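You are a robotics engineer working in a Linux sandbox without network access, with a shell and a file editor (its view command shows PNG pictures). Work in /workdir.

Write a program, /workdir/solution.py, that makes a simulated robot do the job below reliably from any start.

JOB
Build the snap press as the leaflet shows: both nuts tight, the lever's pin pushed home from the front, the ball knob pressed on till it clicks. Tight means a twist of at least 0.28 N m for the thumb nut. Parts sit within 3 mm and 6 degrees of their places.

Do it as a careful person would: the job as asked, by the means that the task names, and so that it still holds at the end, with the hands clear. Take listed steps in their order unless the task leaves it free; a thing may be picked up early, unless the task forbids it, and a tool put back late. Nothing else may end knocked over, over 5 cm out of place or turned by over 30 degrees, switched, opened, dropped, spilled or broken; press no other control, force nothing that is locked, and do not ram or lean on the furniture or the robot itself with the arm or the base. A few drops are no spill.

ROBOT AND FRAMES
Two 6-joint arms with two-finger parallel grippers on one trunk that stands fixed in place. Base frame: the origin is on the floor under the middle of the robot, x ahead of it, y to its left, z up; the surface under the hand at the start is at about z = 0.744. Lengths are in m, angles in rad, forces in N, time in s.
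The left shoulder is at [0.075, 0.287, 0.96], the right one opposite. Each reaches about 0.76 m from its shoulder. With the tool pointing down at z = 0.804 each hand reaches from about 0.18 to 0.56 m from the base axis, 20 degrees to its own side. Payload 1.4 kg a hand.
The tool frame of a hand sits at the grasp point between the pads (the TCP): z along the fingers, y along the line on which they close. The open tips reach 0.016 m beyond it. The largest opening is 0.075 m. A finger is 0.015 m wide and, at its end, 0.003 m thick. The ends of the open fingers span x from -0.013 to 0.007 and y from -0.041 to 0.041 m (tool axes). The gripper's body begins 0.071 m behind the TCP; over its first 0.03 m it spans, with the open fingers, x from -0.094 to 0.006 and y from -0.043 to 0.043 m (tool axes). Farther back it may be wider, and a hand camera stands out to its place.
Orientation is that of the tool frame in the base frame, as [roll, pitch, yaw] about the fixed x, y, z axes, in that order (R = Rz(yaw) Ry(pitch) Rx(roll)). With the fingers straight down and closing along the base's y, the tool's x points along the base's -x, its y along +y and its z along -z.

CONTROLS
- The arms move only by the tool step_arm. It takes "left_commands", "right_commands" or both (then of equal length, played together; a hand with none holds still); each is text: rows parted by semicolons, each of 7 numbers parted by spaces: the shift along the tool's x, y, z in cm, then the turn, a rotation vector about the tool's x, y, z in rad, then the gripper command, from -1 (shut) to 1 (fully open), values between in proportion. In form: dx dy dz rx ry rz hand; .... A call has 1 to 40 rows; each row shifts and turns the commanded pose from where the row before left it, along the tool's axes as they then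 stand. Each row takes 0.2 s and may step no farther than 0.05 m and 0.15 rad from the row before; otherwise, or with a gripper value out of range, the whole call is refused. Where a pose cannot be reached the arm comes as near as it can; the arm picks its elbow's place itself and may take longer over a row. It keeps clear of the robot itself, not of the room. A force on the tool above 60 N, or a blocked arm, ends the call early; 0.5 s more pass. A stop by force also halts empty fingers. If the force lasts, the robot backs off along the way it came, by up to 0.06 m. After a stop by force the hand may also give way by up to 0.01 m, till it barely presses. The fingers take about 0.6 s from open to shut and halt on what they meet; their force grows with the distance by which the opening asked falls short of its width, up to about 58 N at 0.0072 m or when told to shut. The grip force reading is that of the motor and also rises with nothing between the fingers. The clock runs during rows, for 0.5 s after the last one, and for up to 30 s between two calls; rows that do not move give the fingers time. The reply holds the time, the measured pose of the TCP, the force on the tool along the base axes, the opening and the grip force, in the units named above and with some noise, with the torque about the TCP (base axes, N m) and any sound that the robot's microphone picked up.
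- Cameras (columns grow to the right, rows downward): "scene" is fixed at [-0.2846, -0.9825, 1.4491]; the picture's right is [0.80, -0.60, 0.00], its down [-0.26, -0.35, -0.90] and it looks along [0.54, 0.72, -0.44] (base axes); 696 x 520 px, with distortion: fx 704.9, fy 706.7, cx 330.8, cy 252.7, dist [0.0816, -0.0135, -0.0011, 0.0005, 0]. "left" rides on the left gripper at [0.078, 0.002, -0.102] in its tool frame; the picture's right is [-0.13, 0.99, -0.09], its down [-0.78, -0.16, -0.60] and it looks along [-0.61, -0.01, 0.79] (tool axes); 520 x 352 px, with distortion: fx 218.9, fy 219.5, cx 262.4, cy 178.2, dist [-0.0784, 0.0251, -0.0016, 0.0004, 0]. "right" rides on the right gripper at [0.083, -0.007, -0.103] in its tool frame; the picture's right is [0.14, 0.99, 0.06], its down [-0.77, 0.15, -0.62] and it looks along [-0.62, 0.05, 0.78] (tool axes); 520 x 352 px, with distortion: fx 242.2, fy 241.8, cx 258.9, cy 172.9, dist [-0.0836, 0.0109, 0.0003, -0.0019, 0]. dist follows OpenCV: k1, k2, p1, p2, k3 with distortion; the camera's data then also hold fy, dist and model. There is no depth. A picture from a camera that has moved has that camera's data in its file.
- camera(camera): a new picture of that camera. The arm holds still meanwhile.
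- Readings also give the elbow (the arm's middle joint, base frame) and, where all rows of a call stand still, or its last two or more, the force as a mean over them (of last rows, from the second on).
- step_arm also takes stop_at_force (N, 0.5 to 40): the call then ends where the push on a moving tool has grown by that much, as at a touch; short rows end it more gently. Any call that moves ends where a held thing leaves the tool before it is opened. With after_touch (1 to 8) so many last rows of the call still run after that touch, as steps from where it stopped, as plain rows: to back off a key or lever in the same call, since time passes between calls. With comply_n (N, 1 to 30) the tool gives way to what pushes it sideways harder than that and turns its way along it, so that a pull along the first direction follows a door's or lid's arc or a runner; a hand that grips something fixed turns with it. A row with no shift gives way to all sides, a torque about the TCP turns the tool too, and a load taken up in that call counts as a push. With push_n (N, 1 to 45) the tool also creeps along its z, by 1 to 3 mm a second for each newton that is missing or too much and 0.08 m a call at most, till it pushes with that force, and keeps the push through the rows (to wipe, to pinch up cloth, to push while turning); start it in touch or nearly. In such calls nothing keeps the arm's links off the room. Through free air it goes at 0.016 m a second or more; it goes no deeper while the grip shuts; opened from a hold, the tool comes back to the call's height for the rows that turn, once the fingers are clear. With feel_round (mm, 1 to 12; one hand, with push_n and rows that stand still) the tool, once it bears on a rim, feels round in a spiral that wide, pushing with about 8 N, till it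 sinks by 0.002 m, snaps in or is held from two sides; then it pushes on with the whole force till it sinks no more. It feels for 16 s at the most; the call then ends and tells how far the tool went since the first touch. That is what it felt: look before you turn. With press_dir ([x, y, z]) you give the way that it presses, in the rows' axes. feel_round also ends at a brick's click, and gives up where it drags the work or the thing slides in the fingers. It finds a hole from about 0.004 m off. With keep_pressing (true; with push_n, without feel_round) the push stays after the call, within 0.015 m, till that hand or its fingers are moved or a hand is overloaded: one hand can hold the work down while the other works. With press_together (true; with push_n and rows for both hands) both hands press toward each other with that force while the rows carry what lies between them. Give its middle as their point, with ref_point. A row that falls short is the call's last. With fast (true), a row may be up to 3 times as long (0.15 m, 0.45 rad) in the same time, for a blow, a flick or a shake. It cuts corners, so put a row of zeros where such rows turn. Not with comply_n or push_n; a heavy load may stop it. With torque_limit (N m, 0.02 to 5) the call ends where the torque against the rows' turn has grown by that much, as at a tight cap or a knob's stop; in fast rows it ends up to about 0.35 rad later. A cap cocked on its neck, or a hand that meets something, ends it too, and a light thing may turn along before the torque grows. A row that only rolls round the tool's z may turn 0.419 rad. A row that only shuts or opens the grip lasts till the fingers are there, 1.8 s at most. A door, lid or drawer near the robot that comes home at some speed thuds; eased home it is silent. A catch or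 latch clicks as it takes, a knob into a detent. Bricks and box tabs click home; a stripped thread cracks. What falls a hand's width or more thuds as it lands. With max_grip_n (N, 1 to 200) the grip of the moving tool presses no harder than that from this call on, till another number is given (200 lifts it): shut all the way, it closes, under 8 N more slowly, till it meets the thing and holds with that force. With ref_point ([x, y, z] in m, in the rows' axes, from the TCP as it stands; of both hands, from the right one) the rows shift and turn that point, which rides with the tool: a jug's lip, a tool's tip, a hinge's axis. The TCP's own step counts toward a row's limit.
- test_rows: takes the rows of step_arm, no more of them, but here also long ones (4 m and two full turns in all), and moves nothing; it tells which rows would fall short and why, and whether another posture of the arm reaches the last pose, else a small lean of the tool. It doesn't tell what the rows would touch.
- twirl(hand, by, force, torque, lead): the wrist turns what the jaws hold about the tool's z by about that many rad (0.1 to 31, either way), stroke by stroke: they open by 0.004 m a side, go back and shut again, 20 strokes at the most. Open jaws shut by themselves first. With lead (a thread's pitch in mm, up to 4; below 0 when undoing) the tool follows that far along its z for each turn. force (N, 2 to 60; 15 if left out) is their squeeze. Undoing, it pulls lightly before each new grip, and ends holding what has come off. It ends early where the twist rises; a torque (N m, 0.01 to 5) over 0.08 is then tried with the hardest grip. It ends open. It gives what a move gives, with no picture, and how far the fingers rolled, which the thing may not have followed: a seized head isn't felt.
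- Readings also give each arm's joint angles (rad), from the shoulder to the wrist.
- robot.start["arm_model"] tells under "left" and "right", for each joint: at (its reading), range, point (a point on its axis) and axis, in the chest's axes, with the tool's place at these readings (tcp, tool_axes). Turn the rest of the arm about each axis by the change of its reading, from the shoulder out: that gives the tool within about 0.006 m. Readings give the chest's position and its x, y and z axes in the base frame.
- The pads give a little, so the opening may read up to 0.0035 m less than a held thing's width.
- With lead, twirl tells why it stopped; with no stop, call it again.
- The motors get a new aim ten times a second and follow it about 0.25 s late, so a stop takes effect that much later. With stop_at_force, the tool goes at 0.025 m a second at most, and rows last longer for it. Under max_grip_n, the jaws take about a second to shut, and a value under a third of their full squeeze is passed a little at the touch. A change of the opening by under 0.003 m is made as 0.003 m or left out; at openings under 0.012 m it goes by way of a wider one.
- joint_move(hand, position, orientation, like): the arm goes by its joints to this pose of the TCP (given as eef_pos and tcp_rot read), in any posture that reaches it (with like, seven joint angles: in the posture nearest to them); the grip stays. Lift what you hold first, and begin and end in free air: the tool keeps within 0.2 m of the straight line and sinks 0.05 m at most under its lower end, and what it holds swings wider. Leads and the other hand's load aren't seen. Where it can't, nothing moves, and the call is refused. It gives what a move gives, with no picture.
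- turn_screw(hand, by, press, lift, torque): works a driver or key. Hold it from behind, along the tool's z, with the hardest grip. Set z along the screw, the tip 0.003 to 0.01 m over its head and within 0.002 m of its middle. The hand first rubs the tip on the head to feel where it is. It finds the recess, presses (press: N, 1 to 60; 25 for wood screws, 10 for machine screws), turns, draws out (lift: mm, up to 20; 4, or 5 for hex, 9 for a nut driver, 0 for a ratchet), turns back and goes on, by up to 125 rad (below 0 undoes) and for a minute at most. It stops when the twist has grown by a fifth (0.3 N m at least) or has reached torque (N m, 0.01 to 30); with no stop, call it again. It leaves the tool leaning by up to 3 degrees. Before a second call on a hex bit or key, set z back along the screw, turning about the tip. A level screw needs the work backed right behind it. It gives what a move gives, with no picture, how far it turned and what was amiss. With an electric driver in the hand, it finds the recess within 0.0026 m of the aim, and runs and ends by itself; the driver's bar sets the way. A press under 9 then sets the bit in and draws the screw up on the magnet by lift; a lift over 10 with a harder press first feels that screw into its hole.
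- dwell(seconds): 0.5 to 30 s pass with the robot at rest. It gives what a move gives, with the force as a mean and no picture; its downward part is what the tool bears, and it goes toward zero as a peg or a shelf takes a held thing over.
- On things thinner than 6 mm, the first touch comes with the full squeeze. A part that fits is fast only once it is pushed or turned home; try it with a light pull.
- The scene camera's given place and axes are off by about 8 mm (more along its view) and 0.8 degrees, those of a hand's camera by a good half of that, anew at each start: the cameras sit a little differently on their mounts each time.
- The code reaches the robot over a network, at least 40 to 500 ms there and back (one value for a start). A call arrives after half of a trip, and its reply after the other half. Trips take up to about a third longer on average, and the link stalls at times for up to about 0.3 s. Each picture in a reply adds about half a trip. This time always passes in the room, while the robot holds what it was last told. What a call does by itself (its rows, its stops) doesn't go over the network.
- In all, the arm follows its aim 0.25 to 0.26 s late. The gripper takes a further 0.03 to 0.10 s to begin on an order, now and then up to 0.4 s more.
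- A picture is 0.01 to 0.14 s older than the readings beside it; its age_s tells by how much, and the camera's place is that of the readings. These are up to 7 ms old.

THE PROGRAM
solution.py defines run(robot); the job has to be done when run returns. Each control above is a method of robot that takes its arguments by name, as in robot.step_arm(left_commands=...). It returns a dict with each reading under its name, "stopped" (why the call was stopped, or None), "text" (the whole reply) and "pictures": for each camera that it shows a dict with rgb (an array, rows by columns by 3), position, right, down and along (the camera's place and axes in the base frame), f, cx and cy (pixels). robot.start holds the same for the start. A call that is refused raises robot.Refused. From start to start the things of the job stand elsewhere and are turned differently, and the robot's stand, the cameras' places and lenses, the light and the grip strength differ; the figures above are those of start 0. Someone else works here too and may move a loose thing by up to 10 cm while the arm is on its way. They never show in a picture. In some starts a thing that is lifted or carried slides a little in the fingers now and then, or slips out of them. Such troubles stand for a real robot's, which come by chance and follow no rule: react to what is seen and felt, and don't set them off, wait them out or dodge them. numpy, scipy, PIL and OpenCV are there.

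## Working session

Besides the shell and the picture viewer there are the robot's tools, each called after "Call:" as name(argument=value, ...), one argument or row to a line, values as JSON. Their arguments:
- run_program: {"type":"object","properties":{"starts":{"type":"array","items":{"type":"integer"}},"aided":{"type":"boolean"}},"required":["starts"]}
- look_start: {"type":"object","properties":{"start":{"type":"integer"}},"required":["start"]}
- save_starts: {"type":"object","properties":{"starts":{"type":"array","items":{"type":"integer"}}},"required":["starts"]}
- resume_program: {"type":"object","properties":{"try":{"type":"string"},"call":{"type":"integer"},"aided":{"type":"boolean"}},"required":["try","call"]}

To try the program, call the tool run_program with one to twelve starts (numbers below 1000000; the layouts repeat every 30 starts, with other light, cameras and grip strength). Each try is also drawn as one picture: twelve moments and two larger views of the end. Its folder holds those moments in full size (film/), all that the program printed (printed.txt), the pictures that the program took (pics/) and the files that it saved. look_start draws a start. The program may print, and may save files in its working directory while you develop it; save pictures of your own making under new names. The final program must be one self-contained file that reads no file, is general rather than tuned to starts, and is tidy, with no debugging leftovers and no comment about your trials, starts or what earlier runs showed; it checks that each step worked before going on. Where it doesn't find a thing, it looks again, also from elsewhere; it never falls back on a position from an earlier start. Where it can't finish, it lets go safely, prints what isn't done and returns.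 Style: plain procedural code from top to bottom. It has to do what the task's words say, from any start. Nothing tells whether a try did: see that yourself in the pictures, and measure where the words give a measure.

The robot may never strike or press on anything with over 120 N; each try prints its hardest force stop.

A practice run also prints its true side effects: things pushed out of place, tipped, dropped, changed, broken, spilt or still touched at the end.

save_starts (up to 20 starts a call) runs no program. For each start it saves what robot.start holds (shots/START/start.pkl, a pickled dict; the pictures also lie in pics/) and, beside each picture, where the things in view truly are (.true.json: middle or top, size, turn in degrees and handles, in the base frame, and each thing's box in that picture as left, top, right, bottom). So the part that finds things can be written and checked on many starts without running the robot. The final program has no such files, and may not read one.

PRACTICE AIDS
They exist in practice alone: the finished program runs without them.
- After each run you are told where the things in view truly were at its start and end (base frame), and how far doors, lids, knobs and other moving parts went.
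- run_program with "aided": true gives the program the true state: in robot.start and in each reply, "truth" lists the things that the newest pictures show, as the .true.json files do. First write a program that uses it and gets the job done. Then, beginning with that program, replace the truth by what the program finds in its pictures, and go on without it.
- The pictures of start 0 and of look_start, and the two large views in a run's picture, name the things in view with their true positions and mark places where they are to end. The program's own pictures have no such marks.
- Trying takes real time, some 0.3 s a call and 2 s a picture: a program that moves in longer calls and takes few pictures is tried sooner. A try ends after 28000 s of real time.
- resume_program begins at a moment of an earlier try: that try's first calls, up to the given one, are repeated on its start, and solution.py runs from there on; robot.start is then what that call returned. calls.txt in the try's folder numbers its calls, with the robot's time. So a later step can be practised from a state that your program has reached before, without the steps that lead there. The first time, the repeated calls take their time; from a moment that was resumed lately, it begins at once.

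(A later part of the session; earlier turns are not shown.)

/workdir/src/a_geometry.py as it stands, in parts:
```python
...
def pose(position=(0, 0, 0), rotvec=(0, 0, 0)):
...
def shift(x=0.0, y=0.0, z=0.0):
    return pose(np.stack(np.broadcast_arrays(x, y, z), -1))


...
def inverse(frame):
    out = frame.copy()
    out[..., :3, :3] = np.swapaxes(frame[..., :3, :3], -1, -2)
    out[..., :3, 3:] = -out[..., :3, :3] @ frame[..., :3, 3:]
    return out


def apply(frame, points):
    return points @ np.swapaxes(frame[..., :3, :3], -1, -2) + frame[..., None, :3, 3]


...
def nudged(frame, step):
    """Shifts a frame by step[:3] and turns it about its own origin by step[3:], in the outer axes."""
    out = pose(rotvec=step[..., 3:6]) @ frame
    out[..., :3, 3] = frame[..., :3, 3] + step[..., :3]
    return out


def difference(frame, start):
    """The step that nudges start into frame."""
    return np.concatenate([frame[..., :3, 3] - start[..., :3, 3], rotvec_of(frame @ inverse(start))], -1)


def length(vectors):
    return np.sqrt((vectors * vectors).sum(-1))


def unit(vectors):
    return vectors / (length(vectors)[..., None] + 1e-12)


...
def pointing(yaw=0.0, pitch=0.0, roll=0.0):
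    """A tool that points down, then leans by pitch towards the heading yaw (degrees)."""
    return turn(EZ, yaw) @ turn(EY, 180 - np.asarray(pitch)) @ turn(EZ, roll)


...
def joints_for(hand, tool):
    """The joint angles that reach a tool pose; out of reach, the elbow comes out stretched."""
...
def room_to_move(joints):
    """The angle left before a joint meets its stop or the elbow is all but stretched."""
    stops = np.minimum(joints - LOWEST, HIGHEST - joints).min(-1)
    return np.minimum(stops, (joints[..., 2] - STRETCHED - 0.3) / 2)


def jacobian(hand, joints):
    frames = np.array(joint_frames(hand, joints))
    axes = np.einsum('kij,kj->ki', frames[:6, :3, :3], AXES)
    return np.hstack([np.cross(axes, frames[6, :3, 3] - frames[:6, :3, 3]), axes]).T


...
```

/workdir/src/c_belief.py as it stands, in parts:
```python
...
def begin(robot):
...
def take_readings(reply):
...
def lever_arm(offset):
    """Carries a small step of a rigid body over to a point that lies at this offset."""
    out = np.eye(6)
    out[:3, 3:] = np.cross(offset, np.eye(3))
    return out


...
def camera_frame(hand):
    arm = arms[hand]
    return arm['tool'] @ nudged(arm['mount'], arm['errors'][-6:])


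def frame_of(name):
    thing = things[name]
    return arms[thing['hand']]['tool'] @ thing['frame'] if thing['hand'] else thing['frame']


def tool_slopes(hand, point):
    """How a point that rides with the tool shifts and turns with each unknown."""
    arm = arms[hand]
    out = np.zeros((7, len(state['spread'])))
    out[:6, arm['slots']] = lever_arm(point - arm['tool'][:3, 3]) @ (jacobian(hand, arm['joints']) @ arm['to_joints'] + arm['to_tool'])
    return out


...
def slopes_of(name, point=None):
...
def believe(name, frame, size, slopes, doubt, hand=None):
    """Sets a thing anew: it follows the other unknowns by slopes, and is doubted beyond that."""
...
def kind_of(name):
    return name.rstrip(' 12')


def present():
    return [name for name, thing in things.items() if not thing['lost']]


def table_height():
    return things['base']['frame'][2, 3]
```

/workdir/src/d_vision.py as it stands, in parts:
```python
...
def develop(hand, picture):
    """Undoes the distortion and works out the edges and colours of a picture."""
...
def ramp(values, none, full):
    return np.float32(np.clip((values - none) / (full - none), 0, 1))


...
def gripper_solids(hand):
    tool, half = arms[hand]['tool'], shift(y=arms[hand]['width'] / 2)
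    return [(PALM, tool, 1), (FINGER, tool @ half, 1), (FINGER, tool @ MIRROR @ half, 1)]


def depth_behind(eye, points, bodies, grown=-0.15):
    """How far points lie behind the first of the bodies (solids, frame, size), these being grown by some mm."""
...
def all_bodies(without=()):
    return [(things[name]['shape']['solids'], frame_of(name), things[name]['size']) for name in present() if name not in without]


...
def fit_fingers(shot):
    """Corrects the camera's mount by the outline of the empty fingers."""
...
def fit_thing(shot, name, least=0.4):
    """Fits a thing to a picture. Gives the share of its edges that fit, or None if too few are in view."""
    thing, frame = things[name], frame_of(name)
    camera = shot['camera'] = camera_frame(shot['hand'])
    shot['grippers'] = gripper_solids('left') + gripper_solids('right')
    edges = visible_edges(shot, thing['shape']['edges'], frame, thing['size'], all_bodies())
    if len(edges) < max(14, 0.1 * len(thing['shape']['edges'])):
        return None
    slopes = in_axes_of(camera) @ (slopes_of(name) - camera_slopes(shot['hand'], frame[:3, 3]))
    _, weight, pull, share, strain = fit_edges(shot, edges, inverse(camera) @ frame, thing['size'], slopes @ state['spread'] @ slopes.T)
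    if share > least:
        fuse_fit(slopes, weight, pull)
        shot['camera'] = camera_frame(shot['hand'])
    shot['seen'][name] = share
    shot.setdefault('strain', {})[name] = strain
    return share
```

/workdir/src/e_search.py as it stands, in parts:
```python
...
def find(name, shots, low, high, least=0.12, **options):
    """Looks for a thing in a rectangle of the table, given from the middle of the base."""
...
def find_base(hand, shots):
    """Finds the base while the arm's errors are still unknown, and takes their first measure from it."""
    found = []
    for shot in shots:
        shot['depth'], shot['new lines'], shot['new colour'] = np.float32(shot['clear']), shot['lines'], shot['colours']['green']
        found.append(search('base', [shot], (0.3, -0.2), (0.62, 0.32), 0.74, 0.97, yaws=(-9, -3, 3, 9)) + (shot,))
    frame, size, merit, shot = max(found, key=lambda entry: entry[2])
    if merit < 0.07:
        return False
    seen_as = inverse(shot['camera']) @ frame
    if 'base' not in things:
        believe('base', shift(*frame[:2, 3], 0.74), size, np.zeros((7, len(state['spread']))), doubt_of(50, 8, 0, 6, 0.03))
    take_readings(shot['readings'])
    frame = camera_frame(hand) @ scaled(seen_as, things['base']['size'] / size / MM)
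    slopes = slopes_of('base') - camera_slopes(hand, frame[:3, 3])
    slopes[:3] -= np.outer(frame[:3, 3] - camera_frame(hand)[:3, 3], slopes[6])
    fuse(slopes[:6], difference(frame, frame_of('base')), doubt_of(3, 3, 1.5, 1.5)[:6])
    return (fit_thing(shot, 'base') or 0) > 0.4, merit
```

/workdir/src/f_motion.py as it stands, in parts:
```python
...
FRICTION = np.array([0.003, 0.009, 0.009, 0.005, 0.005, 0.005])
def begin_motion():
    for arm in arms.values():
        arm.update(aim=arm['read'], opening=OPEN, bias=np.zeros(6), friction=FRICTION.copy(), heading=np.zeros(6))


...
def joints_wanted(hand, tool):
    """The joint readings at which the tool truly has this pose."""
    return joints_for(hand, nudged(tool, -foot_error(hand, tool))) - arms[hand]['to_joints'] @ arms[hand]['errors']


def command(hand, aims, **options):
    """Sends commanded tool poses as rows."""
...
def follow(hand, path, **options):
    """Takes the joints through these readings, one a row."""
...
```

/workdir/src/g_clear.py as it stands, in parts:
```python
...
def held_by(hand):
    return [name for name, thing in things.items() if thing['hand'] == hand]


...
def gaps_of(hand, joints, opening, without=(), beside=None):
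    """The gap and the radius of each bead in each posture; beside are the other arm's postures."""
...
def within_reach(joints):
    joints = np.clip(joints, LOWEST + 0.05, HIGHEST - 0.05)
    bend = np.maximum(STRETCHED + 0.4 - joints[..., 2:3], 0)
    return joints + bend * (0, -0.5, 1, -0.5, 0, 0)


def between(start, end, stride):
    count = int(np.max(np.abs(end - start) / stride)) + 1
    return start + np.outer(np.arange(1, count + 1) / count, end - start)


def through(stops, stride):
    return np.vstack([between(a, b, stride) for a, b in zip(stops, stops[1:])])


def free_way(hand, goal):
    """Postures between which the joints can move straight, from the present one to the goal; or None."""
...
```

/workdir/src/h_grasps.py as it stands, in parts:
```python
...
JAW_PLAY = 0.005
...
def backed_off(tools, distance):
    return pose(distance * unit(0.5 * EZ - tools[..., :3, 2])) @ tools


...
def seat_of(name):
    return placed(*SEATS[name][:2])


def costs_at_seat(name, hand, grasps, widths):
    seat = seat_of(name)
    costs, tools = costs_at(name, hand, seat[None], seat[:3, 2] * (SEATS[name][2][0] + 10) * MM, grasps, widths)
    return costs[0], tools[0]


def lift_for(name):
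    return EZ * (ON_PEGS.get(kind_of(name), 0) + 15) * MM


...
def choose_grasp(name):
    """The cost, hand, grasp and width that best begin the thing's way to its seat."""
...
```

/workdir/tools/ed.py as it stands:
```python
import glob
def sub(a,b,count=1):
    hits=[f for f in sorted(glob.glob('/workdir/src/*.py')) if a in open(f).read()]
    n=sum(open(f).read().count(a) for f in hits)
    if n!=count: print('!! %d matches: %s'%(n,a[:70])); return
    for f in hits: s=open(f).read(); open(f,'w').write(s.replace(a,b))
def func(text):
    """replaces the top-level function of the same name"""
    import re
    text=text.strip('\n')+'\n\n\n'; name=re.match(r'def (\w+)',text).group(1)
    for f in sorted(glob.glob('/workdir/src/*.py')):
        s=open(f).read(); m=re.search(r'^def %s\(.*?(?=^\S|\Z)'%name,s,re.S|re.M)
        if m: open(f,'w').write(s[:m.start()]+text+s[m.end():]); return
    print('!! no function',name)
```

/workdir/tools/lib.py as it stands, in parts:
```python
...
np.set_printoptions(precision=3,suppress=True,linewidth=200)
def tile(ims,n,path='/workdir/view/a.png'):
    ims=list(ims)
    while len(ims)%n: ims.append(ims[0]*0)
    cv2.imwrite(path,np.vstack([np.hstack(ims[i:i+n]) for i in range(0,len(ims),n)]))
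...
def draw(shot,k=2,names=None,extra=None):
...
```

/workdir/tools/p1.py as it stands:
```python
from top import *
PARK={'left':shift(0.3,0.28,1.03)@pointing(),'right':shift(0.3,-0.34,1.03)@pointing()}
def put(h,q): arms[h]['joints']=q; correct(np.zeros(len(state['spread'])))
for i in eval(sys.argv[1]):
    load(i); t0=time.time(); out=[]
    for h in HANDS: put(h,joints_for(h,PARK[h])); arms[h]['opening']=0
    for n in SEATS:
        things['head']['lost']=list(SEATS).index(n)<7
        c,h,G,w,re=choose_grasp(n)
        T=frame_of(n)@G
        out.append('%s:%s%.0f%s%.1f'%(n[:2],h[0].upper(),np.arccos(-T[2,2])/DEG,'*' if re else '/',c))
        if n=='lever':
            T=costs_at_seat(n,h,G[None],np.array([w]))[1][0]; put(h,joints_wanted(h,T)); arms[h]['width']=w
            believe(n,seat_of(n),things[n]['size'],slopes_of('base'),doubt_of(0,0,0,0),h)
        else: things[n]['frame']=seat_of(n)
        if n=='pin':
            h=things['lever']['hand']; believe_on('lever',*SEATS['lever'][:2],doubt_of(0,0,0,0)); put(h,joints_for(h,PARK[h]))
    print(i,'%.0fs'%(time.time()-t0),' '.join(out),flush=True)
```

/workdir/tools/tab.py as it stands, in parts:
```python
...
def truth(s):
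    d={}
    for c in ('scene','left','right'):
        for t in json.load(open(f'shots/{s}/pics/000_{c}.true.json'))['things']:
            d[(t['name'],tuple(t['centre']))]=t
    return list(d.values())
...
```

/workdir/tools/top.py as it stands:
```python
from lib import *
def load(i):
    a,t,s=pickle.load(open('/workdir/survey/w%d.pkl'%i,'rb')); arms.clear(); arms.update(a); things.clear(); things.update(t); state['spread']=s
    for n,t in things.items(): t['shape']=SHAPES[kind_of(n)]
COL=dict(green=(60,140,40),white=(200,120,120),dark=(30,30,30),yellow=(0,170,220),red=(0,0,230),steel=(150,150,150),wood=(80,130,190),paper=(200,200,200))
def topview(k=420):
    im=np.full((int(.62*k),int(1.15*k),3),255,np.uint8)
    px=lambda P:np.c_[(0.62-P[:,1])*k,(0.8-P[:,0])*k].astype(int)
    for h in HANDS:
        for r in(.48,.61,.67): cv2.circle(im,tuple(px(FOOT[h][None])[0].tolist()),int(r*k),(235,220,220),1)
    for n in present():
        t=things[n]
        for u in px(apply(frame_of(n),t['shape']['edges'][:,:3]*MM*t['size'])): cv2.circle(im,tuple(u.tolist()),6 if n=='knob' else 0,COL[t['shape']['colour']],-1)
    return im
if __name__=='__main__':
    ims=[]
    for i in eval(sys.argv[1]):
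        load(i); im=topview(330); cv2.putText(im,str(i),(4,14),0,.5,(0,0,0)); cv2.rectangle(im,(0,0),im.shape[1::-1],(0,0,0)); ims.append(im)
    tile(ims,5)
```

```bash
cd /workdir
cat > src/i_looking.py <<'E'
# ---------------------------------------------------------------- looking

ROUGH = ('leaflet', 'parts board', 'other board')
PARKED = {'left': shift(0.3, 0.26, 1.03) @ pointing(-10), 'right': shift(0.3, -0.34, 1.03) @ pointing(-10)}


class Trouble(Exception):
    """A step did not work."""


def go(hand, joints):
    stops = free_way(hand, joints)
    if stops is None:
        raise Trouble('the %s arm finds no free way' % hand)
    if not follow(hand, through(stops, STRIDE)):
        raise Trouble('the %s arm was stopped' % hand)


def park(hand):
    joints = joints_for(hand, PARKED[hand])
    if not held_by(hand) and np.abs(arms[hand]['joints'] - joints).max() > 0.1:
        go(hand, joints)


def look(hand, names=None):
    """Takes a picture and fits things to it."""
    shot = develop(hand, state['robot'].camera(camera=hand)['pictures'][hand])
    if not held_by(hand):
        fit_fingers(shot)
    refit([shot], names)
    return shot


def refit(shots, names=None):
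    now = state['readings']
    for shot in shots:
        take_readings(shot['readings'])
        shot['grippers'] = gripper_solids('left') + gripper_solids('right')
        shot['camera'] = camera_frame(shot['hand'])
        for name in present() if names is None else names:
            if kind_of(name) not in ROUGH:
                fit_thing(shot, name)
    take_readings(now)


def look_from(hand, x, y, pitch):
    """A view from high up, given from the middle of the base."""
    place = np.maximum(frame_of('base')[:2, 3] + (x, y), (0.25, -1))
    heading = np.arctan2(*(place - FOOT[hand][:2])[::-1]) / DEG
    go(hand, within_reach(joints_for(hand, shift(*place, table_height() + 0.23) @ pointing(heading / 3, pitch))))
    return look(hand)


def meet_base(hand):
    """Looks for the base from the start, then from further places."""
    side, shots = np.sign(FOOT[hand][1]), []
    arms[hand]['opening'] = OPEN
    for x, y in ((0.31, 0.11), (0.36, 0.1), (0.33, 0.17), (0.27, 0.1), (0.38, 0.13)):
        goal = joints_for(hand, shift(x, 0.03 + side * y, 0.98) @ pointing(-side * 15, 12))
        follow(hand, between(arms[hand]['joints'], goal, STRIDE))
        shots.append(look(hand, []))
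        if len(shots) > 1 and find_base(hand, shots[-2:]):
            refit(shots)
            return shots
    raise Trouble('the base is not to be seen')


def find_on(name, board, height, shots):
    middle = frame_of(board)[:2, 3] - frame_of('base')[:2, 3]
    half = np.abs(frame_of(board)[:2, 1]) * (SHAPES[board]['high'][1] - 22) * MM + 0.005
    find(name, shots, middle - half, middle + half, 0.02, height=height, yaws=[0])


def survey():
    left, right = meet_base('left'), meet_base('right')
    ahead = (-6, -2, 2, 6)
    find('leaflet 1', left + right, (0.06, -0.12), (0.18, 0.06), 0, yaws=ahead)
    left += [look_from('left', *view) for view in ((-0.13, 0.2, 0), (-0.11, 0.34, 0), (-0.03, 0.32, 25))]
    right += [look_from('right', *view) for view in ((-0.12, -0.24, 0), (-0.03, -0.3, 22), (-0.08, -0.44, 10))]
    find('leaflet 2', right, (0, -0.76), (0.2, -0.62), 0, yaws=ahead)
    for name in ('spring 1', 'spring 2'):
        find(name, right, (-0.14, -0.45), (0.06, -0.1), 0, height=24, yaws=[0])
    middle = (frame_of('spring 1') + frame_of('spring 2'))[:2, 3] / 2 - frame_of('base')[:2, 3]
    find('peg board', right, middle - (0.02, 0.05), middle + (0.02, 0.05), 0)
    find('rack', right, (-0.02, -0.4), (0.15, -0.15), 0)
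    for name in ('nut 1', 'nut 2'):
        find_on(name, 'peg board', 24, right)
    for name in ('lower die', 'ram', 'pin'):
        find_on(name, 'rack', 36, right)
    find('parts board', left, (-0.15, 0.12), (0.1, 0.42))
    find('other board', right, (-0.18, -0.65), (0.08, -0.38))
    refit(left + right)
    find('head', left, (-0.2, -0.1), (0.3, 0.5), 0.08)
    for name in ('guide bar', 'lever', 'die table'):
        find(name, left, (-0.2, 0), (0.3, 0.5))
    for name in ('fence', 'knob'):
        find(name, right, (-0.2, -0.55), (0.3, 0))
    refit(left + right)


E
cat > src/j_handling.py <<'E'
# ---------------------------------------------------------------- handling


def glide(hand, tool, stride=0.012, **options):
    """Moves the tool straight to a pose."""
    start = arms[hand]['tool']
    steps = between(np.zeros(6), difference(tool, start), stride * np.array([1, 1, 1, 8, 8, 8]))
    return follow(hand, joints_wanted(hand, nudged(start, steps)), **options)


def set_jaws(hand, opening):
    arms[hand]['opening'] = min(opening, OPEN)
    command(hand, [arms[hand]['aim']] * 3)


def pick_up(name):
    cost, hand, grasp, width, _ = choose_grasp(name)
    if np.isinf(cost):
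        raise Trouble('no grasp reaches the ' + name)
    arm = arms[hand]
    arm['opening'] = min(width + 0.03, OPEN)
    go(hand, within_reach(joints_wanted(hand, backed_off(frame_of(name) @ grasp, 0.09))))
    look(hand)
    arm['opening'] = width + 2 * JAW_PLAY
    go(hand, joints_wanted(hand, backed_off(frame_of(name) @ grasp, 0.035)))
    look(hand)
    for distance in (0.028, 0.02, 0.004, 0):
        glide(hand, backed_off(frame_of(name) @ grasp, distance), 0.006)
    look(hand)
    set_jaws(hand, 0)
    print('grip', name, hand, cost, width, arm['width'], arm['squeeze'], difference(inverse(arm['tool']) @ frame_of(name), inverse(grasp)) * 1000)
    slopes = tool_slopes(hand, frame_of(name)[:3, 3])
    slopes[6] = slopes_of(name)[6]
    frame = nudged(inverse(grasp), difference(inverse(arm['tool']) @ frame_of(name), inverse(grasp)) * (1, 0, 1, 0, 1, 0))
    believe(name, arm['tool'] @ frame, things[name]['size'], slopes, np.array([1, 0.4, 1, 15, 25, 15, 0]) * MM, hand)
    glide(hand, pose(lift_for(name)) @ arm['tool'], 0.005)
    look(hand, [name])
    return hand


E
cd tools; cat > /tmp/e.py <<'E'
from ed import *
sub("return (fit_thing(shot, 'base') or 0) > 0.4, merit","""found = (fit_thing(shot, 'base') or 0) > 0.4
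    take_readings(now)
    return found""")
sub("""    take_readings(shot['readings'])
    frame = camera_frame(hand) @ scaled""","""    now = state['readings']
    take_readings(shot['readings'])
    frame = camera_frame(hand) @ scaled""")
sub("""    shot['grippers'] = gripper_solids('left') + gripper_solids('right')
    edges =""","    edges =")
E
PYTHONPATH=. python /tmp/e.py
cat > hx.py <<'E'
"""dev harness: counts calls, saves annotated pictures and checkpoints"""
import os; os.environ['OMP_NUM_THREADS']='1'
import lib
from lib import *
class Rob:
    def __init__(s,r,n=0): s.r=r; s.n=n; s.start=r.start; s.Refused=r.Refused; s.truth={}; s.last=None
    def __getattr__(s,k):
        f=getattr(s.r,k)
        def g(**a):
            o=f(**a); s.n+=1; s.last=o
            for t in o.get('truth') or []: s.truth[t['name']]=t
            if k!='camera':
                ex=[l for l in o['text'].split('\n') if l and not l.startswith(('time','left_','right_','chest'))]
                if ex or o['stopped']: print('   [%d]'%s.n,o['stopped'] or '',' | '.join(ex)[:300])
            return o
        return g
_look=lib.look
QUIET=[0]
def look(hand,names=None):
    s=_look(hand,names); n=state['robot'].n
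    if things: cv2.imwrite('a%04d%s.jpg'%(n,hand[0]),draw(s,2),[1,88])
    if not QUIET[0]: print('   look',n,hand[0],' '.join('%s%.0f'%(k[:2],v*100) for k,v in s['seen'].items()))
    return s
lib.look=look
def save(tag=''):
    n=state['robot'].n; print('CHECKPOINT',n,tag,'t=%.0f'%state['readings']['time'])
    pickle.dump((arms,{k:{a:b for a,b in t.items() if a!='shape'} for k,t in things.items()},{k:v for k,v in state.items() if k not in('robot','shots')}),open('c%d.pkl'%n,'wb'))
def restore(robot,run,n):
    a,t,s=pickle.load(open('/workdir/runs/%s/c%d.pkl'%(run,n),'rb')); arms.clear(); arms.update(a); things.clear(); things.update(t); state.update(s,robot=Rob(robot,n))
    for k,t in things.items(): t['shape']=SHAPES[kind_of(k)]
    old=[arms[h]['read'] for h in HANDS]
    if 'left_eef_pos' in robot.start: take_readings(robot.start)
    print('restored; differs',[np.round(length(o[:3,3]-arms[h]['read'][:3,3])*1000,1) for o,h in zip(old,HANDS)])
TN={'die table':'die table','fence':'edge fence','guide bar':'guide bar','head':'press head','lever':'press lever','knob':'ball knob','rack':'pin rack','peg board':'peg board','parts board':'parts board','spring':'return spring','nut':'thumb nut','lower die':'lower die','pin':'pivot pin','ram':'ram'}
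def rel(name):
    """pose of a thing against its seat, mm and degrees"""
    d=difference(inverse(seat_of(name))@frame_of(name),pose()); return np.r_[d[:3]*1000,d[3:]/DEG].round(2)
E
cat > ../solution.py <<'E'
import sys; sys.path.insert(0,'/workdir/tools')
from hx import *
def run(robot):
    t0=time.time()
    begin(Rob(robot)); begin_motion(); survey()
    for h in HANDS: park(h)
    save('survey'); print(time.time()-t0, present())
    name='die table'
    h=pick_up(name); save('picked')
    G=inverse(things[name]['frame']); c,T=costs_at_seat(name,h,G[None],np.array([arms[h]['width']])); print(c)
    go(h,joints_wanted(h,shift(z=0.03)@T[0])); look(h,['base',name]); print(rel(name)); save('hover')
    print(time.time()-t0)
E
```

```text
(no output)
```

Call:
run_program(
  starts=[19,11],
)

```text
start 19: the program crashed; ended at 63 s after 34 calls; force stops 0; side effects: press table is still touched; picture: runs/015_start19/film.png
truly, at the start (base frame, m): die table middle [0.548, 0.378, 0.744], turned 134.0 degrees; edge fence middle [0.571, -0.246, 0.751], turned 23.0 degrees; lower die middle [0.444, -0.184, 0.771], turned -29.0 degrees; return spring middle [0.369, -0.136, 0.784], turned -92.0 degrees; return spring middle [0.365, -0.243, 0.784], turned -92.0 degrees; guide bar middle [0.27, 0.263, 0.762], turned 80.0 degrees; ram middle [0.464, -0.292, 0.789], turned 166.0 degrees; press head middle [0.491, 0.426, 0.775], turned -77.0 degrees; press lever middle [0.34, 0.3, 0.765], turned -92.0 degrees; pivot pin middle [0.454, -0.238, 0.766], turned 40.0 degrees; thumb nut middle [0.367, -0.189, 0.767], turned -147.0 degrees; thumb nut middle [0.363, -0.296, 0.767], turned 72.0 degrees; ball knob middle [0.286, -0.218, 0.752], turned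 -109.0 degrees; peg board middle [0.366, -0.216, 0.751], turned -92.0 degrees; pin rack middle [0.454, -0.238, 0.755], turned -79.0 degrees; parts board middle [0.339, 0.267, 0.747], turned -92.0 degrees
truly, at the end (base frame, m): die table middle [0.545, 0.377, 0.746], turned 135.0 degrees; edge fence middle [0.571, -0.246, 0.751], turned 23.0 degrees; lower die middle [0.444, -0.184, 0.771], turned -29.0 degrees; return spring middle [0.369, -0.136, 0.784], turned -92.0 degrees; return spring middle [0.365, -0.243, 0.784], turned -92.0 degrees; ram middle [0.464, -0.292, 0.789], turned 166.0 degrees; press head middle [0.487, 0.426, 0.776], turned -78.0 degrees; press lever middle [0.34, 0.3, 0.765], turned -92.0 degrees; pivot pin middle [0.454, -0.238, 0.766], turned 40.0 degrees; thumb nut middle [0.367, -0.189, 0.767], turned -147.0 degrees; thumb nut middle [0.363, -0.296, 0.767], turned 72.0 degrees; ball knob middle [0.286, -0.218, 0.752], turned -109.0 degrees; parts board middle [0.339, 0.267, 0.747], turned -92.0 degrees; tension disc middle [0.355, -0.46, 0.764], turned -106.0 degrees; peg board middle [0.366, -0.216, 0.751], turned -92.0 degrees; leaflet middle [0.596, 0.05, 0.879], turned -89.0 degrees
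of: [1.745, -2.443]
   look 8 r 
   [9]  left joints allow a turn about the tool's z of: [2.443, -1.92]
   look 10 l ba69
   [11]  left joints allow a turn about the tool's z of: [1.92, -2.443]
   look 12 l ba60
   [13]  left joints allow a turn about the tool's z of: [1.92, -2.269]
   look 14 l ba61
   [15]  right joints allow a turn about the tool's z of: [1.92, -2.443]
   look 16 r ba65
   [17]  right joints allow a turn about the tool's z of: [2.094, -2.269]
   look 18 r ba59
   [19]  right joints allow a turn about the tool's z of: [2.443, -1.92]
   look 20 r ba63
   [21]  left joints allow a turn about the tool's z of: [2.094, -2.094]
   [22]  right joints allow a turn about the tool's z of: [2.094, -2.094]
CHECKPOINT 22 survey t=45
43.07898736000061 ['base', 'leaflet 1', 'leaflet 2', 'spring 1', 'spring 2', 'peg board', 'rack', 'nut 1', 'nut 2', 'lower die', 'ram', 'pin', 'other board', 'head', 'guide bar', 'lever', 'die table', 'fence', 'knob']
   [23]  left joints allow a turn about the tool's z of: [1.047, -3.142]
   look 24 l ba69 sp34 sp40 pe75 ra28 nu30 lo51 ra60 pi54 he32 di71
   [25]  left joints allow a turn about the tool's z of: [1.047, -3.142]
   look 26 l ba72 sp30 sp44 pe51 ra13 lo32 ra51 pi60 he41 di75
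   [27]  left joints allow a turn about the tool's z of: [1.047, -3.142]
   [28]  left joints allow a turn about the tool's z of: [1.047, -3.142]
   [29]  left joints allow a turn about the tool's z of: [1.047, -3.142]
   [30]  left joints allow a turn about the tool's z of: [1.047, -3.142]
   look 31 l ba70 sp75 sp40 pe36 ra25 lo35 ra27 pi36 he53 di73
   [32]  left joints allow a turn about the tool's z of: [1.047, -3.142]
grip die table left 5.589616302031453 0.049149507471861566 0.0485 58.5 [ 0.852 -1.857 -0.49  -0.806  6.292 -7.54 ]
   [33]  left joints allow a turn about the tool's z of: [1.047, -3.142]
   look 34 l di78
CHECKPOINT 34 picked t=62
[inf]
Traceback (most recent call last):
  File "solution.py", line 11, in run
    go(h,joints_wanted(h,shift(z=0.03)@T[0])); look(h,['base',name]); print(rel(name)); save('hover')
    ~~^^^^^^^^^^^^^^^^^^^^^^^^^^^^^^^^^^^^^^^
  File "/workdir/src/i_looking.py", line 14, in go
    raise Trouble('the %s arm finds no free way' % hand)
lib.Trouble: the left arm finds no free way

start 11: the program ran to its end; ended at 67 s after 36 calls; force stops 0; side effects: press table is still touched; picture: runs/015_start11/film.png
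truly, at the start (base frame, m): die table middle [0.464, 0.17, 0.737], turned 179.0 degrees; edge fence middle [0.453, -0.435, 0.743], turned -156.0 degrees; lower die middle [0.497, -0.199, 0.764], turned 19.0 degrees; return spring middle [0.425, -0.199, 0.778], turned -99.0 degrees; return spring middle [0.406, -0.307, 0.778], turned -99.0 degrees; guide bar middle [0.341, 0.349, 0.753], turned -67.0 degrees; ram middle [0.487, -0.313, 0.783], turned 38.0 degrees; press head middle [0.61, 0.387, 0.759], turned -20.0 degrees; press lever middle [0.424, 0.334, 0.755], turned -102.0 degrees; pivot pin middle [0.492, -0.256, 0.759], turned -151.0 degrees; thumb nut middle [0.416, -0.253, 0.76], turned -68.0 degrees; thumb nut middle [0.397, -0.362, 0.76], turned 171.0 degrees; ball knob middle [0.342, -0.113, 0.745], turned -126.0 degrees; tension disc middle [0.397, -0.521, 0.756], turned -94.0 degrees; cone spring middle [0.394, -0.576, 0.762], turned -94.0 degrees; peg board middle [0.425, -0.551, 0.744], turned -94.0 degrees
truly, at the end (base frame, m): die table middle [0.459, 0.008, 0.789], turned 90.0 degrees; edge fence middle [0.453, -0.435, 0.743], turned -156.0 degrees; lower die middle [0.497, -0.199, 0.764], turned 19.0 degrees; return spring middle [0.425, -0.199, 0.778], turned -99.0 degrees; return spring middle [0.406, -0.307, 0.778], turned -99.0 degrees; guide bar middle [0.341, 0.349, 0.753], turned -67.0 degrees; ram middle [0.487, -0.313, 0.783], turned 38.0 degrees; press head middle [0.61, 0.387, 0.759], turned -20.0 degrees; press lever middle [0.424, 0.334, 0.755], turned -102.0 degrees; pivot pin middle [0.492, -0.256, 0.759], turned -151.0 degrees; thumb nut middle [0.416, -0.253, 0.76], turned -68.0 degrees; thumb nut middle [0.397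, -0.362, 0.76], turned 171.0 degrees; ball knob middle [0.342, -0.113, 0.745], turned -126.0 degrees; leaflet middle [0.66, -0.027, 0.87], turned -88.0 degrees; pin rack middle [0.492, -0.256, 0.748], turned -95.0 degrees; parts board middle [0.423, 0.311, 0.739], turned -102.0 degrees
   [1]  left joints allow a turn about the tool's z of: [2.443, -1.745]
   look 2 l 
   [3]  left joints allow a turn about the tool's z of: [2.443, -1.92]
   look 4 l 
   [5]  right joints allow a turn about the tool's z of: [1.571, -2.618]
   look 6 r 
   [7]  right joints allow a turn about the tool's z of: [1.745, -2.443]
   look 8 r 
   [9]  left joints allow a turn about the tool's z of: [2.269, -1.92]
   look 10 l ba72
   [11]  left joints allow a turn about the tool's z of: [2.094, -2.269]
   look 12 l ba70
   [13]  left joints allow a turn about the tool's z of: [2.094, -2.094]
   look 14 l ba72
   [15]  right joints allow a turn about the tool's z of: [1.92, -2.269]
   look 16 r ba50
   [17]  right joints allow a turn about the tool's z of: [2.094, -2.094]
   look 18 r ba51
   [19]  right joints allow a turn about the tool's z of: [2.443, -1.745]
   look 20 r 
   [21]  left joints allow a turn about the tool's z of: [2.094, -2.094]
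   [22]  right joints allow a turn about the tool's z of: [1.92, -1.92]
CHECKPOINT 22 survey t=46
43.463990449905396 ['base', 'leaflet 1', 'leaflet 2', 'spring 1', 'spring 2', 'peg board', 'rack', 'nut 1', 'nut 2', 'lower die', 'ram', 'pin', 'parts board', 'other board', 'head', 'guide bar', 'lever', 'die table', 'fence', 'knob']
   [23]  left joints allow a turn about the tool's z of: [2.443, -1.745]
   look 24 l ba66 he69 gu86 le67 di80
   [25]  left joints allow a turn about the tool's z of: [2.443, -1.745]
   look 26 l ba61 he76 gu86 le64 di75
   [27]  left joints allow a turn about the tool's z of: [2.443, -1.745]
   [28]  left joints allow a turn about the tool's z of: [2.443, -1.745]
   [29]  left joints allow a turn about the tool's z of: [2.443, -1.745]
   [30]  left joints allow a turn about the tool's z of: [2.443, -1.745]
   look 31 l ba63 he75 gu82 le55 di74
   [32]  left joints allow a turn about the tool's z of: [2.443, -1.745]
grip die table left 3.206582281578332 0.05025080913759379 0.0502 58.1 [-0.505 -1.021 -1.227  0.278 -5.331  4.517]
   [33]  left joints allow a turn about the tool's z of: [2.443, -1.745]
   look 34 l di81
CHECKPOINT 34 picked t=60
[1.085]
   [35]  left joints allow a turn about the tool's z of: [1.047, -3.142]
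   look 36 l ba48 di69
[-3.9  -1.3  33.64  0.09 -0.16 -0.47]
CHECKPOINT 36 hover t=67
61.39264154434204
```

```bash
cd /workdir/tools; cat > mm.py <<'E'
"""mm.py RUN scale cols [crop x0,y0,x1,y1] n n n : montage of annotated pictures"""
import sys,glob,cv2,numpy as np
run,k,cols=sys.argv[1],float(sys.argv[2]),int(sys.argv[3]); a=sys.argv[4:]; crop=None; ims=[]
for x in a:
    if ',' in x: crop=eval(x); continue
    f=glob.glob('/workdir/runs/%s/[az]%04d*.jpg'%(run,int(x)))[0] if x.isdigit() else '/workdir/runs/%s/%s'%(run,x); im=cv2.imread(f)
    if crop: im=im[crop[1]:crop[3],crop[0]:crop[2]]
    im=cv2.resize(im,None,fx=k,fy=k,interpolation=cv2.INTER_AREA if k<1 else cv2.INTER_CUBIC); cv2.putText(im,x,(3,13),0,.45,(0,255,0)); ims.append(im)
while len(ims)%cols: ims.append(ims[0]*0)
cv2.imwrite('/workdir/view/a.png',np.vstack([np.hstack(ims[i:i+cols]) for i in range(0,len(ims),cols)]))
E
python mm.py 015_start11 0.5 3 10 12 14 26 31 36
```

```text
(no output)
```

View /workdir/view/a.png

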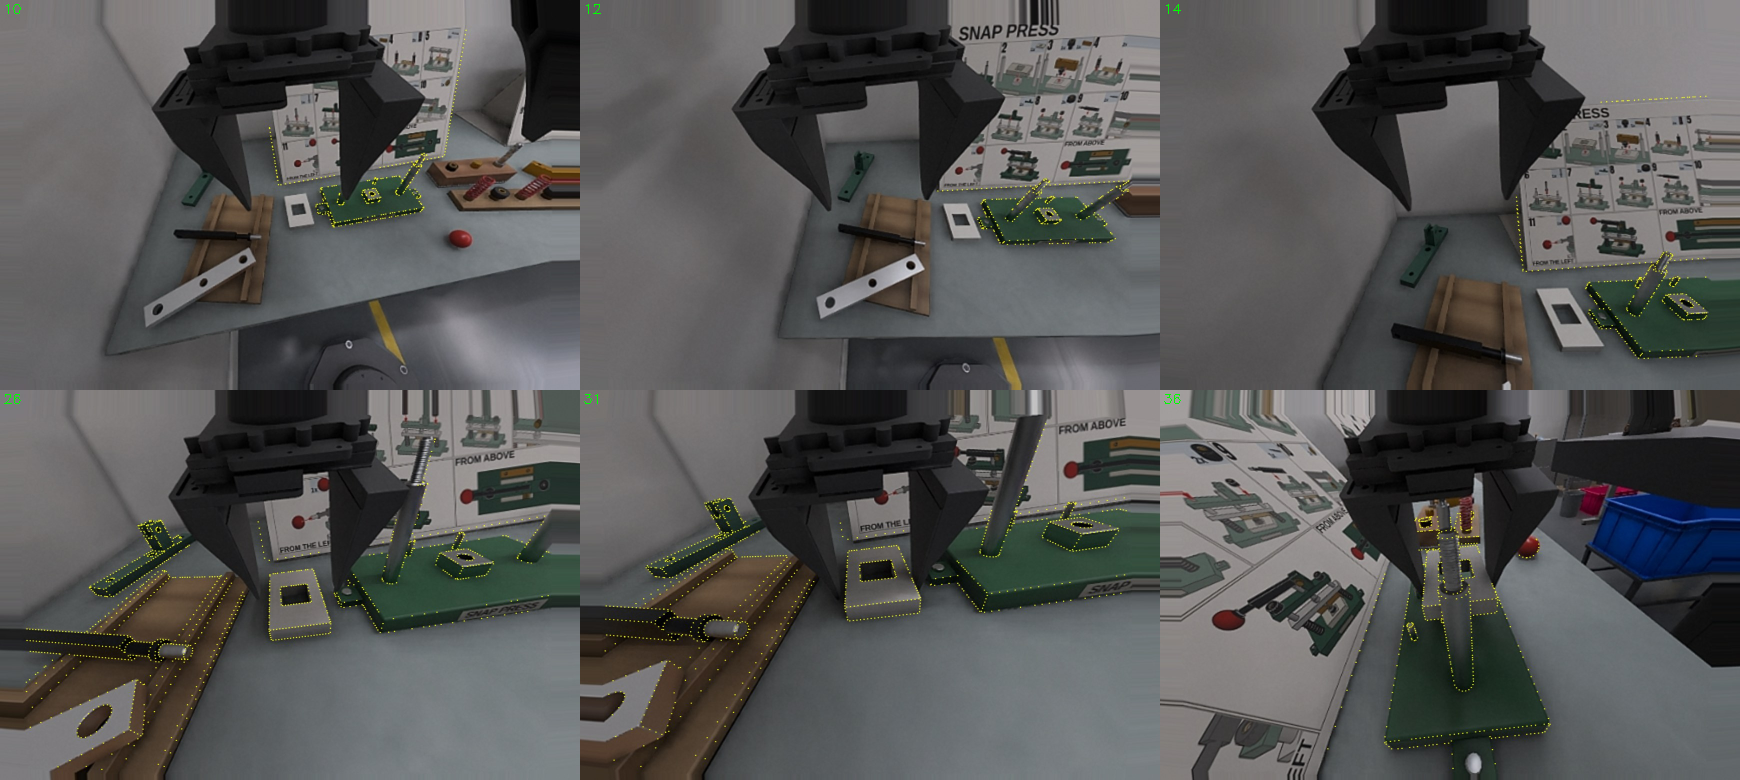

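```bash
cd /workdir/tools; cat > /tmp/e.py <<'E'
from ed import *
open('/workdir/src/f_motion.py','a').write('''def creep(hand, point, move):
    """Shifts a point that rides with the tool by a small step. The command does not turn, which keeps the arm steadiest."""
    arm = arms[hand]
    slopes = jacobian(hand, arm['joints'])
    per_shift, at_point = np.linalg.inv(slopes)[:, :3], (lever_arm(point - arm['tool'][:3, 3]) @ slopes)[:3]
    play, step = 0.6 * FRICTION, move.copy()
    for _ in range(40):
        lead = arm['heading'] * play + per_shift @ step
        step += 0.5 * (move - at_point @ (lead - np.clip(lead, -play, play)))
    arm['heading'] = np.clip(lead / play, -1, 1)
    return command(hand, [pose(step) @ arm['aim']])


''')
sub('''def look_from(''','''def viewpoint(hand, points, beside=None, nearest=0.15, without=()):
    """A posture from which the camera sees the points well; given the other arm's postures, also from another side than it."""
    arm, centre, count = arms[hand], points.mean(0), 2500
    tools = pointing(*RANDOM.uniform((-110, -10, -60), (110, 70, 60), (count, 3)).T)
    distances = nearest + RANDOM.uniform(0, 0.4, count) ** 2
    rays = unit(RANDOM.uniform((-0.6, -0.4, 1), (0.6, -0.1, 1), (count, 3))) * distances[:, None]
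    tools = pose(centre) @ tools @ pose(-apply(arm['mount'], rays))
    joints, eyes = joints_wanted(hand, tools), (tools @ arm['mount'])[:, :3, 3]
    merit = (room_to_move(joints) > 0.08) * rays[:, 2] / distances ** 2 / (6 + length(joints - arm['joints']))
    if beside is not None:
        merit *= length(np.cross(unit(eyes - centre), unit(camera_frame(OTHER[hand])[:3, 3] - centre)))
    merit[merit > 0] *= ramp(gaps_of(hand, joints[merit > 0], OPEN, beside=beside)[0].min(1), 0.018, 0.03)
    best = np.argsort(-merit)[:40]
    bodies = all_bodies(without) + gripper_solids(OTHER[hand])
    merit = merit[best] * [0.1 + np.mean(depth_behind(eyes[k], points, bodies, 2) < 0.003) for k in best]
    return joints[best[merit.argmax()]] if merit.max() > 0 else None


def look_from(''')
s=open('hx.py').read()
s=s.replace("class Rob:","""_log=open('log.txt','w',1); say=print
def print(*a): say(*a,file=_log)
lib.print=print
class Rob:""").replace("if l and not l.startswith","if l and 'joints allow' not in l and not l.startswith")
s+="lib.rel=rel; lib.save=save\n"
open('hx.py','w').write(s)
E
PYTHONPATH=. python /tmp/e.py
cat > ../solution.py <<'E'
import sys; sys.path.insert(0,'/workdir/tools')
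from hx import *
def run(robot):
    restore(robot,'015_start11',36); name='die table'; h='left'; o='right'; a=arms[h]
    T=seat_of(name)@inverse(things[name]['frame'])
    pts=apply(frame_of(name),SHAPES[name]['inside']*MM)
    go(o,viewpoint(o,pts,np.array([a['joints'],joints_wanted(h,T)]),without=[name]))
    look(o,['base',name]); print(rel(name)); look(h,['base',name]); print(rel(name))
    glide(h,shift(z=.027)@seat_of(name)@inverse(things[name]['frame'])); print(rel(name))
    look(o,['base',name]); print(rel(name)); look(h,['base',name]); print(rel(name)); save()
    for k in range(24):
        e=seat_of(name)[:3,3]-frame_of(name)[:3,3]; e[2]=-.0015
        e[:2]*=0.7*(np.abs(e[:2])>0.00015)
        creep(h,frame_of(name)[:3,3],e); print(rel(name),a['force'],(difference(a['aim'],a['read'])*1000).round(1))
        if k in(5,23):
            look(o,['base',name]); print(rel(name)); look(h,['base',name]); print(rel(name))
E
```

```text
(no output)
```

Call:
resume_program(
  try="015_start11",
  call=36,
)

```text
start 11: the program ran to its end; ended at 95 s after 34 calls; force stops 0; side effects: press table is still touched; picture: runs/016_start11/film.png
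truly, at the start (base frame, m): die table middle [0.464, 0.17, 0.737], turned 179.0 degrees; edge fence middle [0.453, -0.435, 0.743], turned -156.0 degrees; lower die middle [0.497, -0.199, 0.764], turned 19.0 degrees; return spring middle [0.425, -0.199, 0.778], turned -99.0 degrees; return spring middle [0.406, -0.307, 0.778], turned -99.0 degrees; guide bar middle [0.341, 0.349, 0.753], turned -67.0 degrees; ram middle [0.487, -0.313, 0.783], turned 38.0 degrees; press head middle [0.61, 0.387, 0.759], turned -20.0 degrees; press lever middle [0.424, 0.334, 0.755], turned -102.0 degrees; pivot pin middle [0.492, -0.256, 0.759], turned -151.0 degrees; thumb nut middle [0.416, -0.253, 0.76], turned -68.0 degrees; thumb nut middle [0.397, -0.362, 0.76], turned 171.0 degrees; ball knob middle [0.342, -0.113, 0.745], turned -126.0 degrees; tension disc middle [0.397, -0.521, 0.756], turned -94.0 degrees; cone spring middle [0.394, -0.576, 0.762], turned -94.0 degrees; peg board middle [0.425, -0.551, 0.744], turned -94.0 degrees
truly, at the end (base frame, m): die table middle [0.463, 0.009, 0.755], turned 91.0 degrees; edge fence middle [0.453, -0.435, 0.743], turned -156.0 degrees; lower die middle [0.497, -0.199, 0.764], turned 19.0 degrees; return spring middle [0.425, -0.199, 0.778], turned -99.0 degrees; return spring middle [0.406, -0.307, 0.778], turned -99.0 degrees; guide bar middle [0.341, 0.349, 0.753], turned -67.0 degrees; ram middle [0.487, -0.313, 0.783], turned 38.0 degrees; press head middle [0.61, 0.387, 0.759], turned -20.0 degrees; press lever middle [0.424, 0.334, 0.755], turned -102.0 degrees; pivot pin middle [0.492, -0.256, 0.759], turned -151.0 degrees; thumb nut middle [0.416, -0.253, 0.76], turned -68.0 degrees; thumb nut middle [0.397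, -0.362, 0.76], turned 171.0 degrees; ball knob middle [0.342, -0.113, 0.745], turned -126.0 degrees; leaflet middle [0.66, -0.027, 0.87], turned -88.0 degrees; peg board middle [0.411, -0.28, 0.744], turned -99.0 degrees; pin rack middle [0.492, -0.256, 0.748], turned -95.0 degrees
```

```bash
cd /workdir/runs; d=$(ls -d 016*); echo $d; cat $d/log.txt
```

```text
016_start11
restored; differs [np.float64(0.2), np.float64(0.3)]
   look 38 r ba21 di26
[-4.1  -1.2  33.64  0.09 -0.16 -0.47]
   look 39 l ba50 di68
[-4.07 -1.18 33.72  0.08 -0.11 -0.54]
[-3.08  0.93 23.35  0.43  0.68  0.06]
   look 41 r ba22 di30
[-3.08  0.93 23.35  0.43  0.68  0.06]
   look 42 l ba50 di73
[-3.47  0.76 23.3   0.4   0.72  0.04]
CHECKPOINT 42  t=72
[-0.21 -0.56 23.37  0.17  0.44  0.11] [-1.8  0.7  0.5] [ 2.   0.3 -3.6 -7.6  4.1  8. ]
[ 0.65 -1.19 23.32  0.05  0.22  0.1 ] [-0.7 -0.5  0.1] [ 0.1  2.2 -4.6 -5.6  8.   8.1]
[ 0.57  0.85 21.3   0.16  0.33  0.27] [-0.9  0.4 -0.6] [ 0.1  1.  -3.4 -7.6  6.   5.5]
[-0.69 -0.28 19.25  0.05  0.33  0.22] [-1.3  0.9  0.2] [-0.2  0.3 -3.3 -5.6  6.   6.5]
[ 0.84  1.18 17.93 -0.07  0.11  0.4 ] [ 0.3 -0.7  0.6] [-0.5  0.9 -5.1 -3.6  9.9  3.6]
[-0.15 -0.27 16.58 -0.18  0.06  0.3 ] [ 1.8 -1.   0.8] [-1.4  0.3 -5.7 -1.6 10.9  5.4]
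   look 49 r ba22 di30
[-0.15 -0.27 16.58 -0.18  0.06  0.3 ]
   look 50 l ba55 di77
[ 0.54  0.62 16.69 -0.21  0.07  0.42]
[ 0.84  0.44 14.89 -0.21  0.07  0.42] [-0.8  0.2 -0.8] [-2.3  0.3 -6.1 -1.6 10.9  5.4]
[ 0.35 -0.09 13.7  -0.21 -0.04  0.44] [ 0.1 -0.4 -0.2] [-2.4  0.6 -6.7 -1.5 12.8  4.9]
[ 0.35 -0.   13.03 -0.27 -0.04  0.44] [-0.3  0.7  0. ] [-2.7  0.5 -7.6 -0.5 12.8  4.9]
[-0.17  0.22 10.55 -0.5   0.07  0.46] [-0.1 -0.5 -0.5] [-2.5  0.2 -6.5  3.4 10.8  4.4]
[-0.39 -0.08  9.75 -0.5   0.13  0.45] [0.5 0.4 0.2] [-2.1  0.3 -7.2  3.4  9.9  4.6]
[ 0.16  0.75  7.02 -0.26  0.58  0.57] [-2.   0.3 -0.2] [ 0.4 -0.3 -3.4 -0.6  1.9  2.4]
[-0.22 -0.76  4.97 -0.2   0.58  0.46] [-1.2  1.2 -1.3] [-0.  -1.  -2.9 -1.6  1.9  4.4]
[ 0.72  0.09  5.2  -0.26  0.58  0.57] [-0.4  0.3 -0.2] [-1.1  0.9 -4.9 -0.6  1.9  2.4]
[-0.3  -0.83  3.91 -0.26  0.46  0.48] [ 0.6 -0.7 -0.3] [-1.6  0.4 -5.  -0.6  4.   3.9]
[ 0.1   0.62  1.5  -0.38  0.35  0.61] [-0.3 -0.1  0.3] [-1.   1.1 -5.1  1.4  6.   1.5]
[-0.87 -0.89 -0.1  -0.38  0.24  0.4 ] [ 0.8 -0.6  1.1] [-1.6  1.1 -6.1  1.4  7.9  5. ]
[ 0.46  0.6  -0.56 -0.27  0.46  0.58] [-2.   0.7 -1.3] [ 0.6  0.4 -4.9 -0.6  4.   1.9]
[-0.41 -0.81 -0.28 -0.26  0.47  0.46] [-1.4  0.7  1.8] [ 0.5 -0.4 -6.6 -0.6  4.   3.9]
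[ 0.54  0.38 -0.47 -0.27  0.46  0.58] [-3.   1.1  1.4] [ 1.3  0.2 -7.9 -0.6  4.   1.9]
[-0.28 -0.87 -0.02 -0.38  0.36  0.48] [0.7 0.5 2.8] [-0.7  0.6 -8.7  1.4  6.   3.5]
[ 0.44  0.05 -0.18 -0.27  0.47  0.58] [-0.6 -0.4  1.1] [ -0.5   1.9 -11.2  -0.6   4.    1.9]
[ 0.13 -0.35 -0.28 -0.27  0.47  0.57] [-0.8 -0.3  2.5] [ -1.7   1.  -12.8  -0.6   4.    1.9]
[ 0.58  0.24 -0.37 -0.27  0.35  0.6 ] [-1.5 -0.5  6.1] [ -1.4   2.3 -15.3  -0.6   6.    1.5]
   look 69 r ba21 di31
[ 0.58  0.24 -0.37 -0.27  0.35  0.6 ]
   look 70 l ba55 di76
[-0.05 -0.68 -0.14 -0.34  0.36  0.53]
```

```bash
cd /workdir/tools; python mm.py 016_start11 0.8 2 49 50
```

```text
(no output)
```

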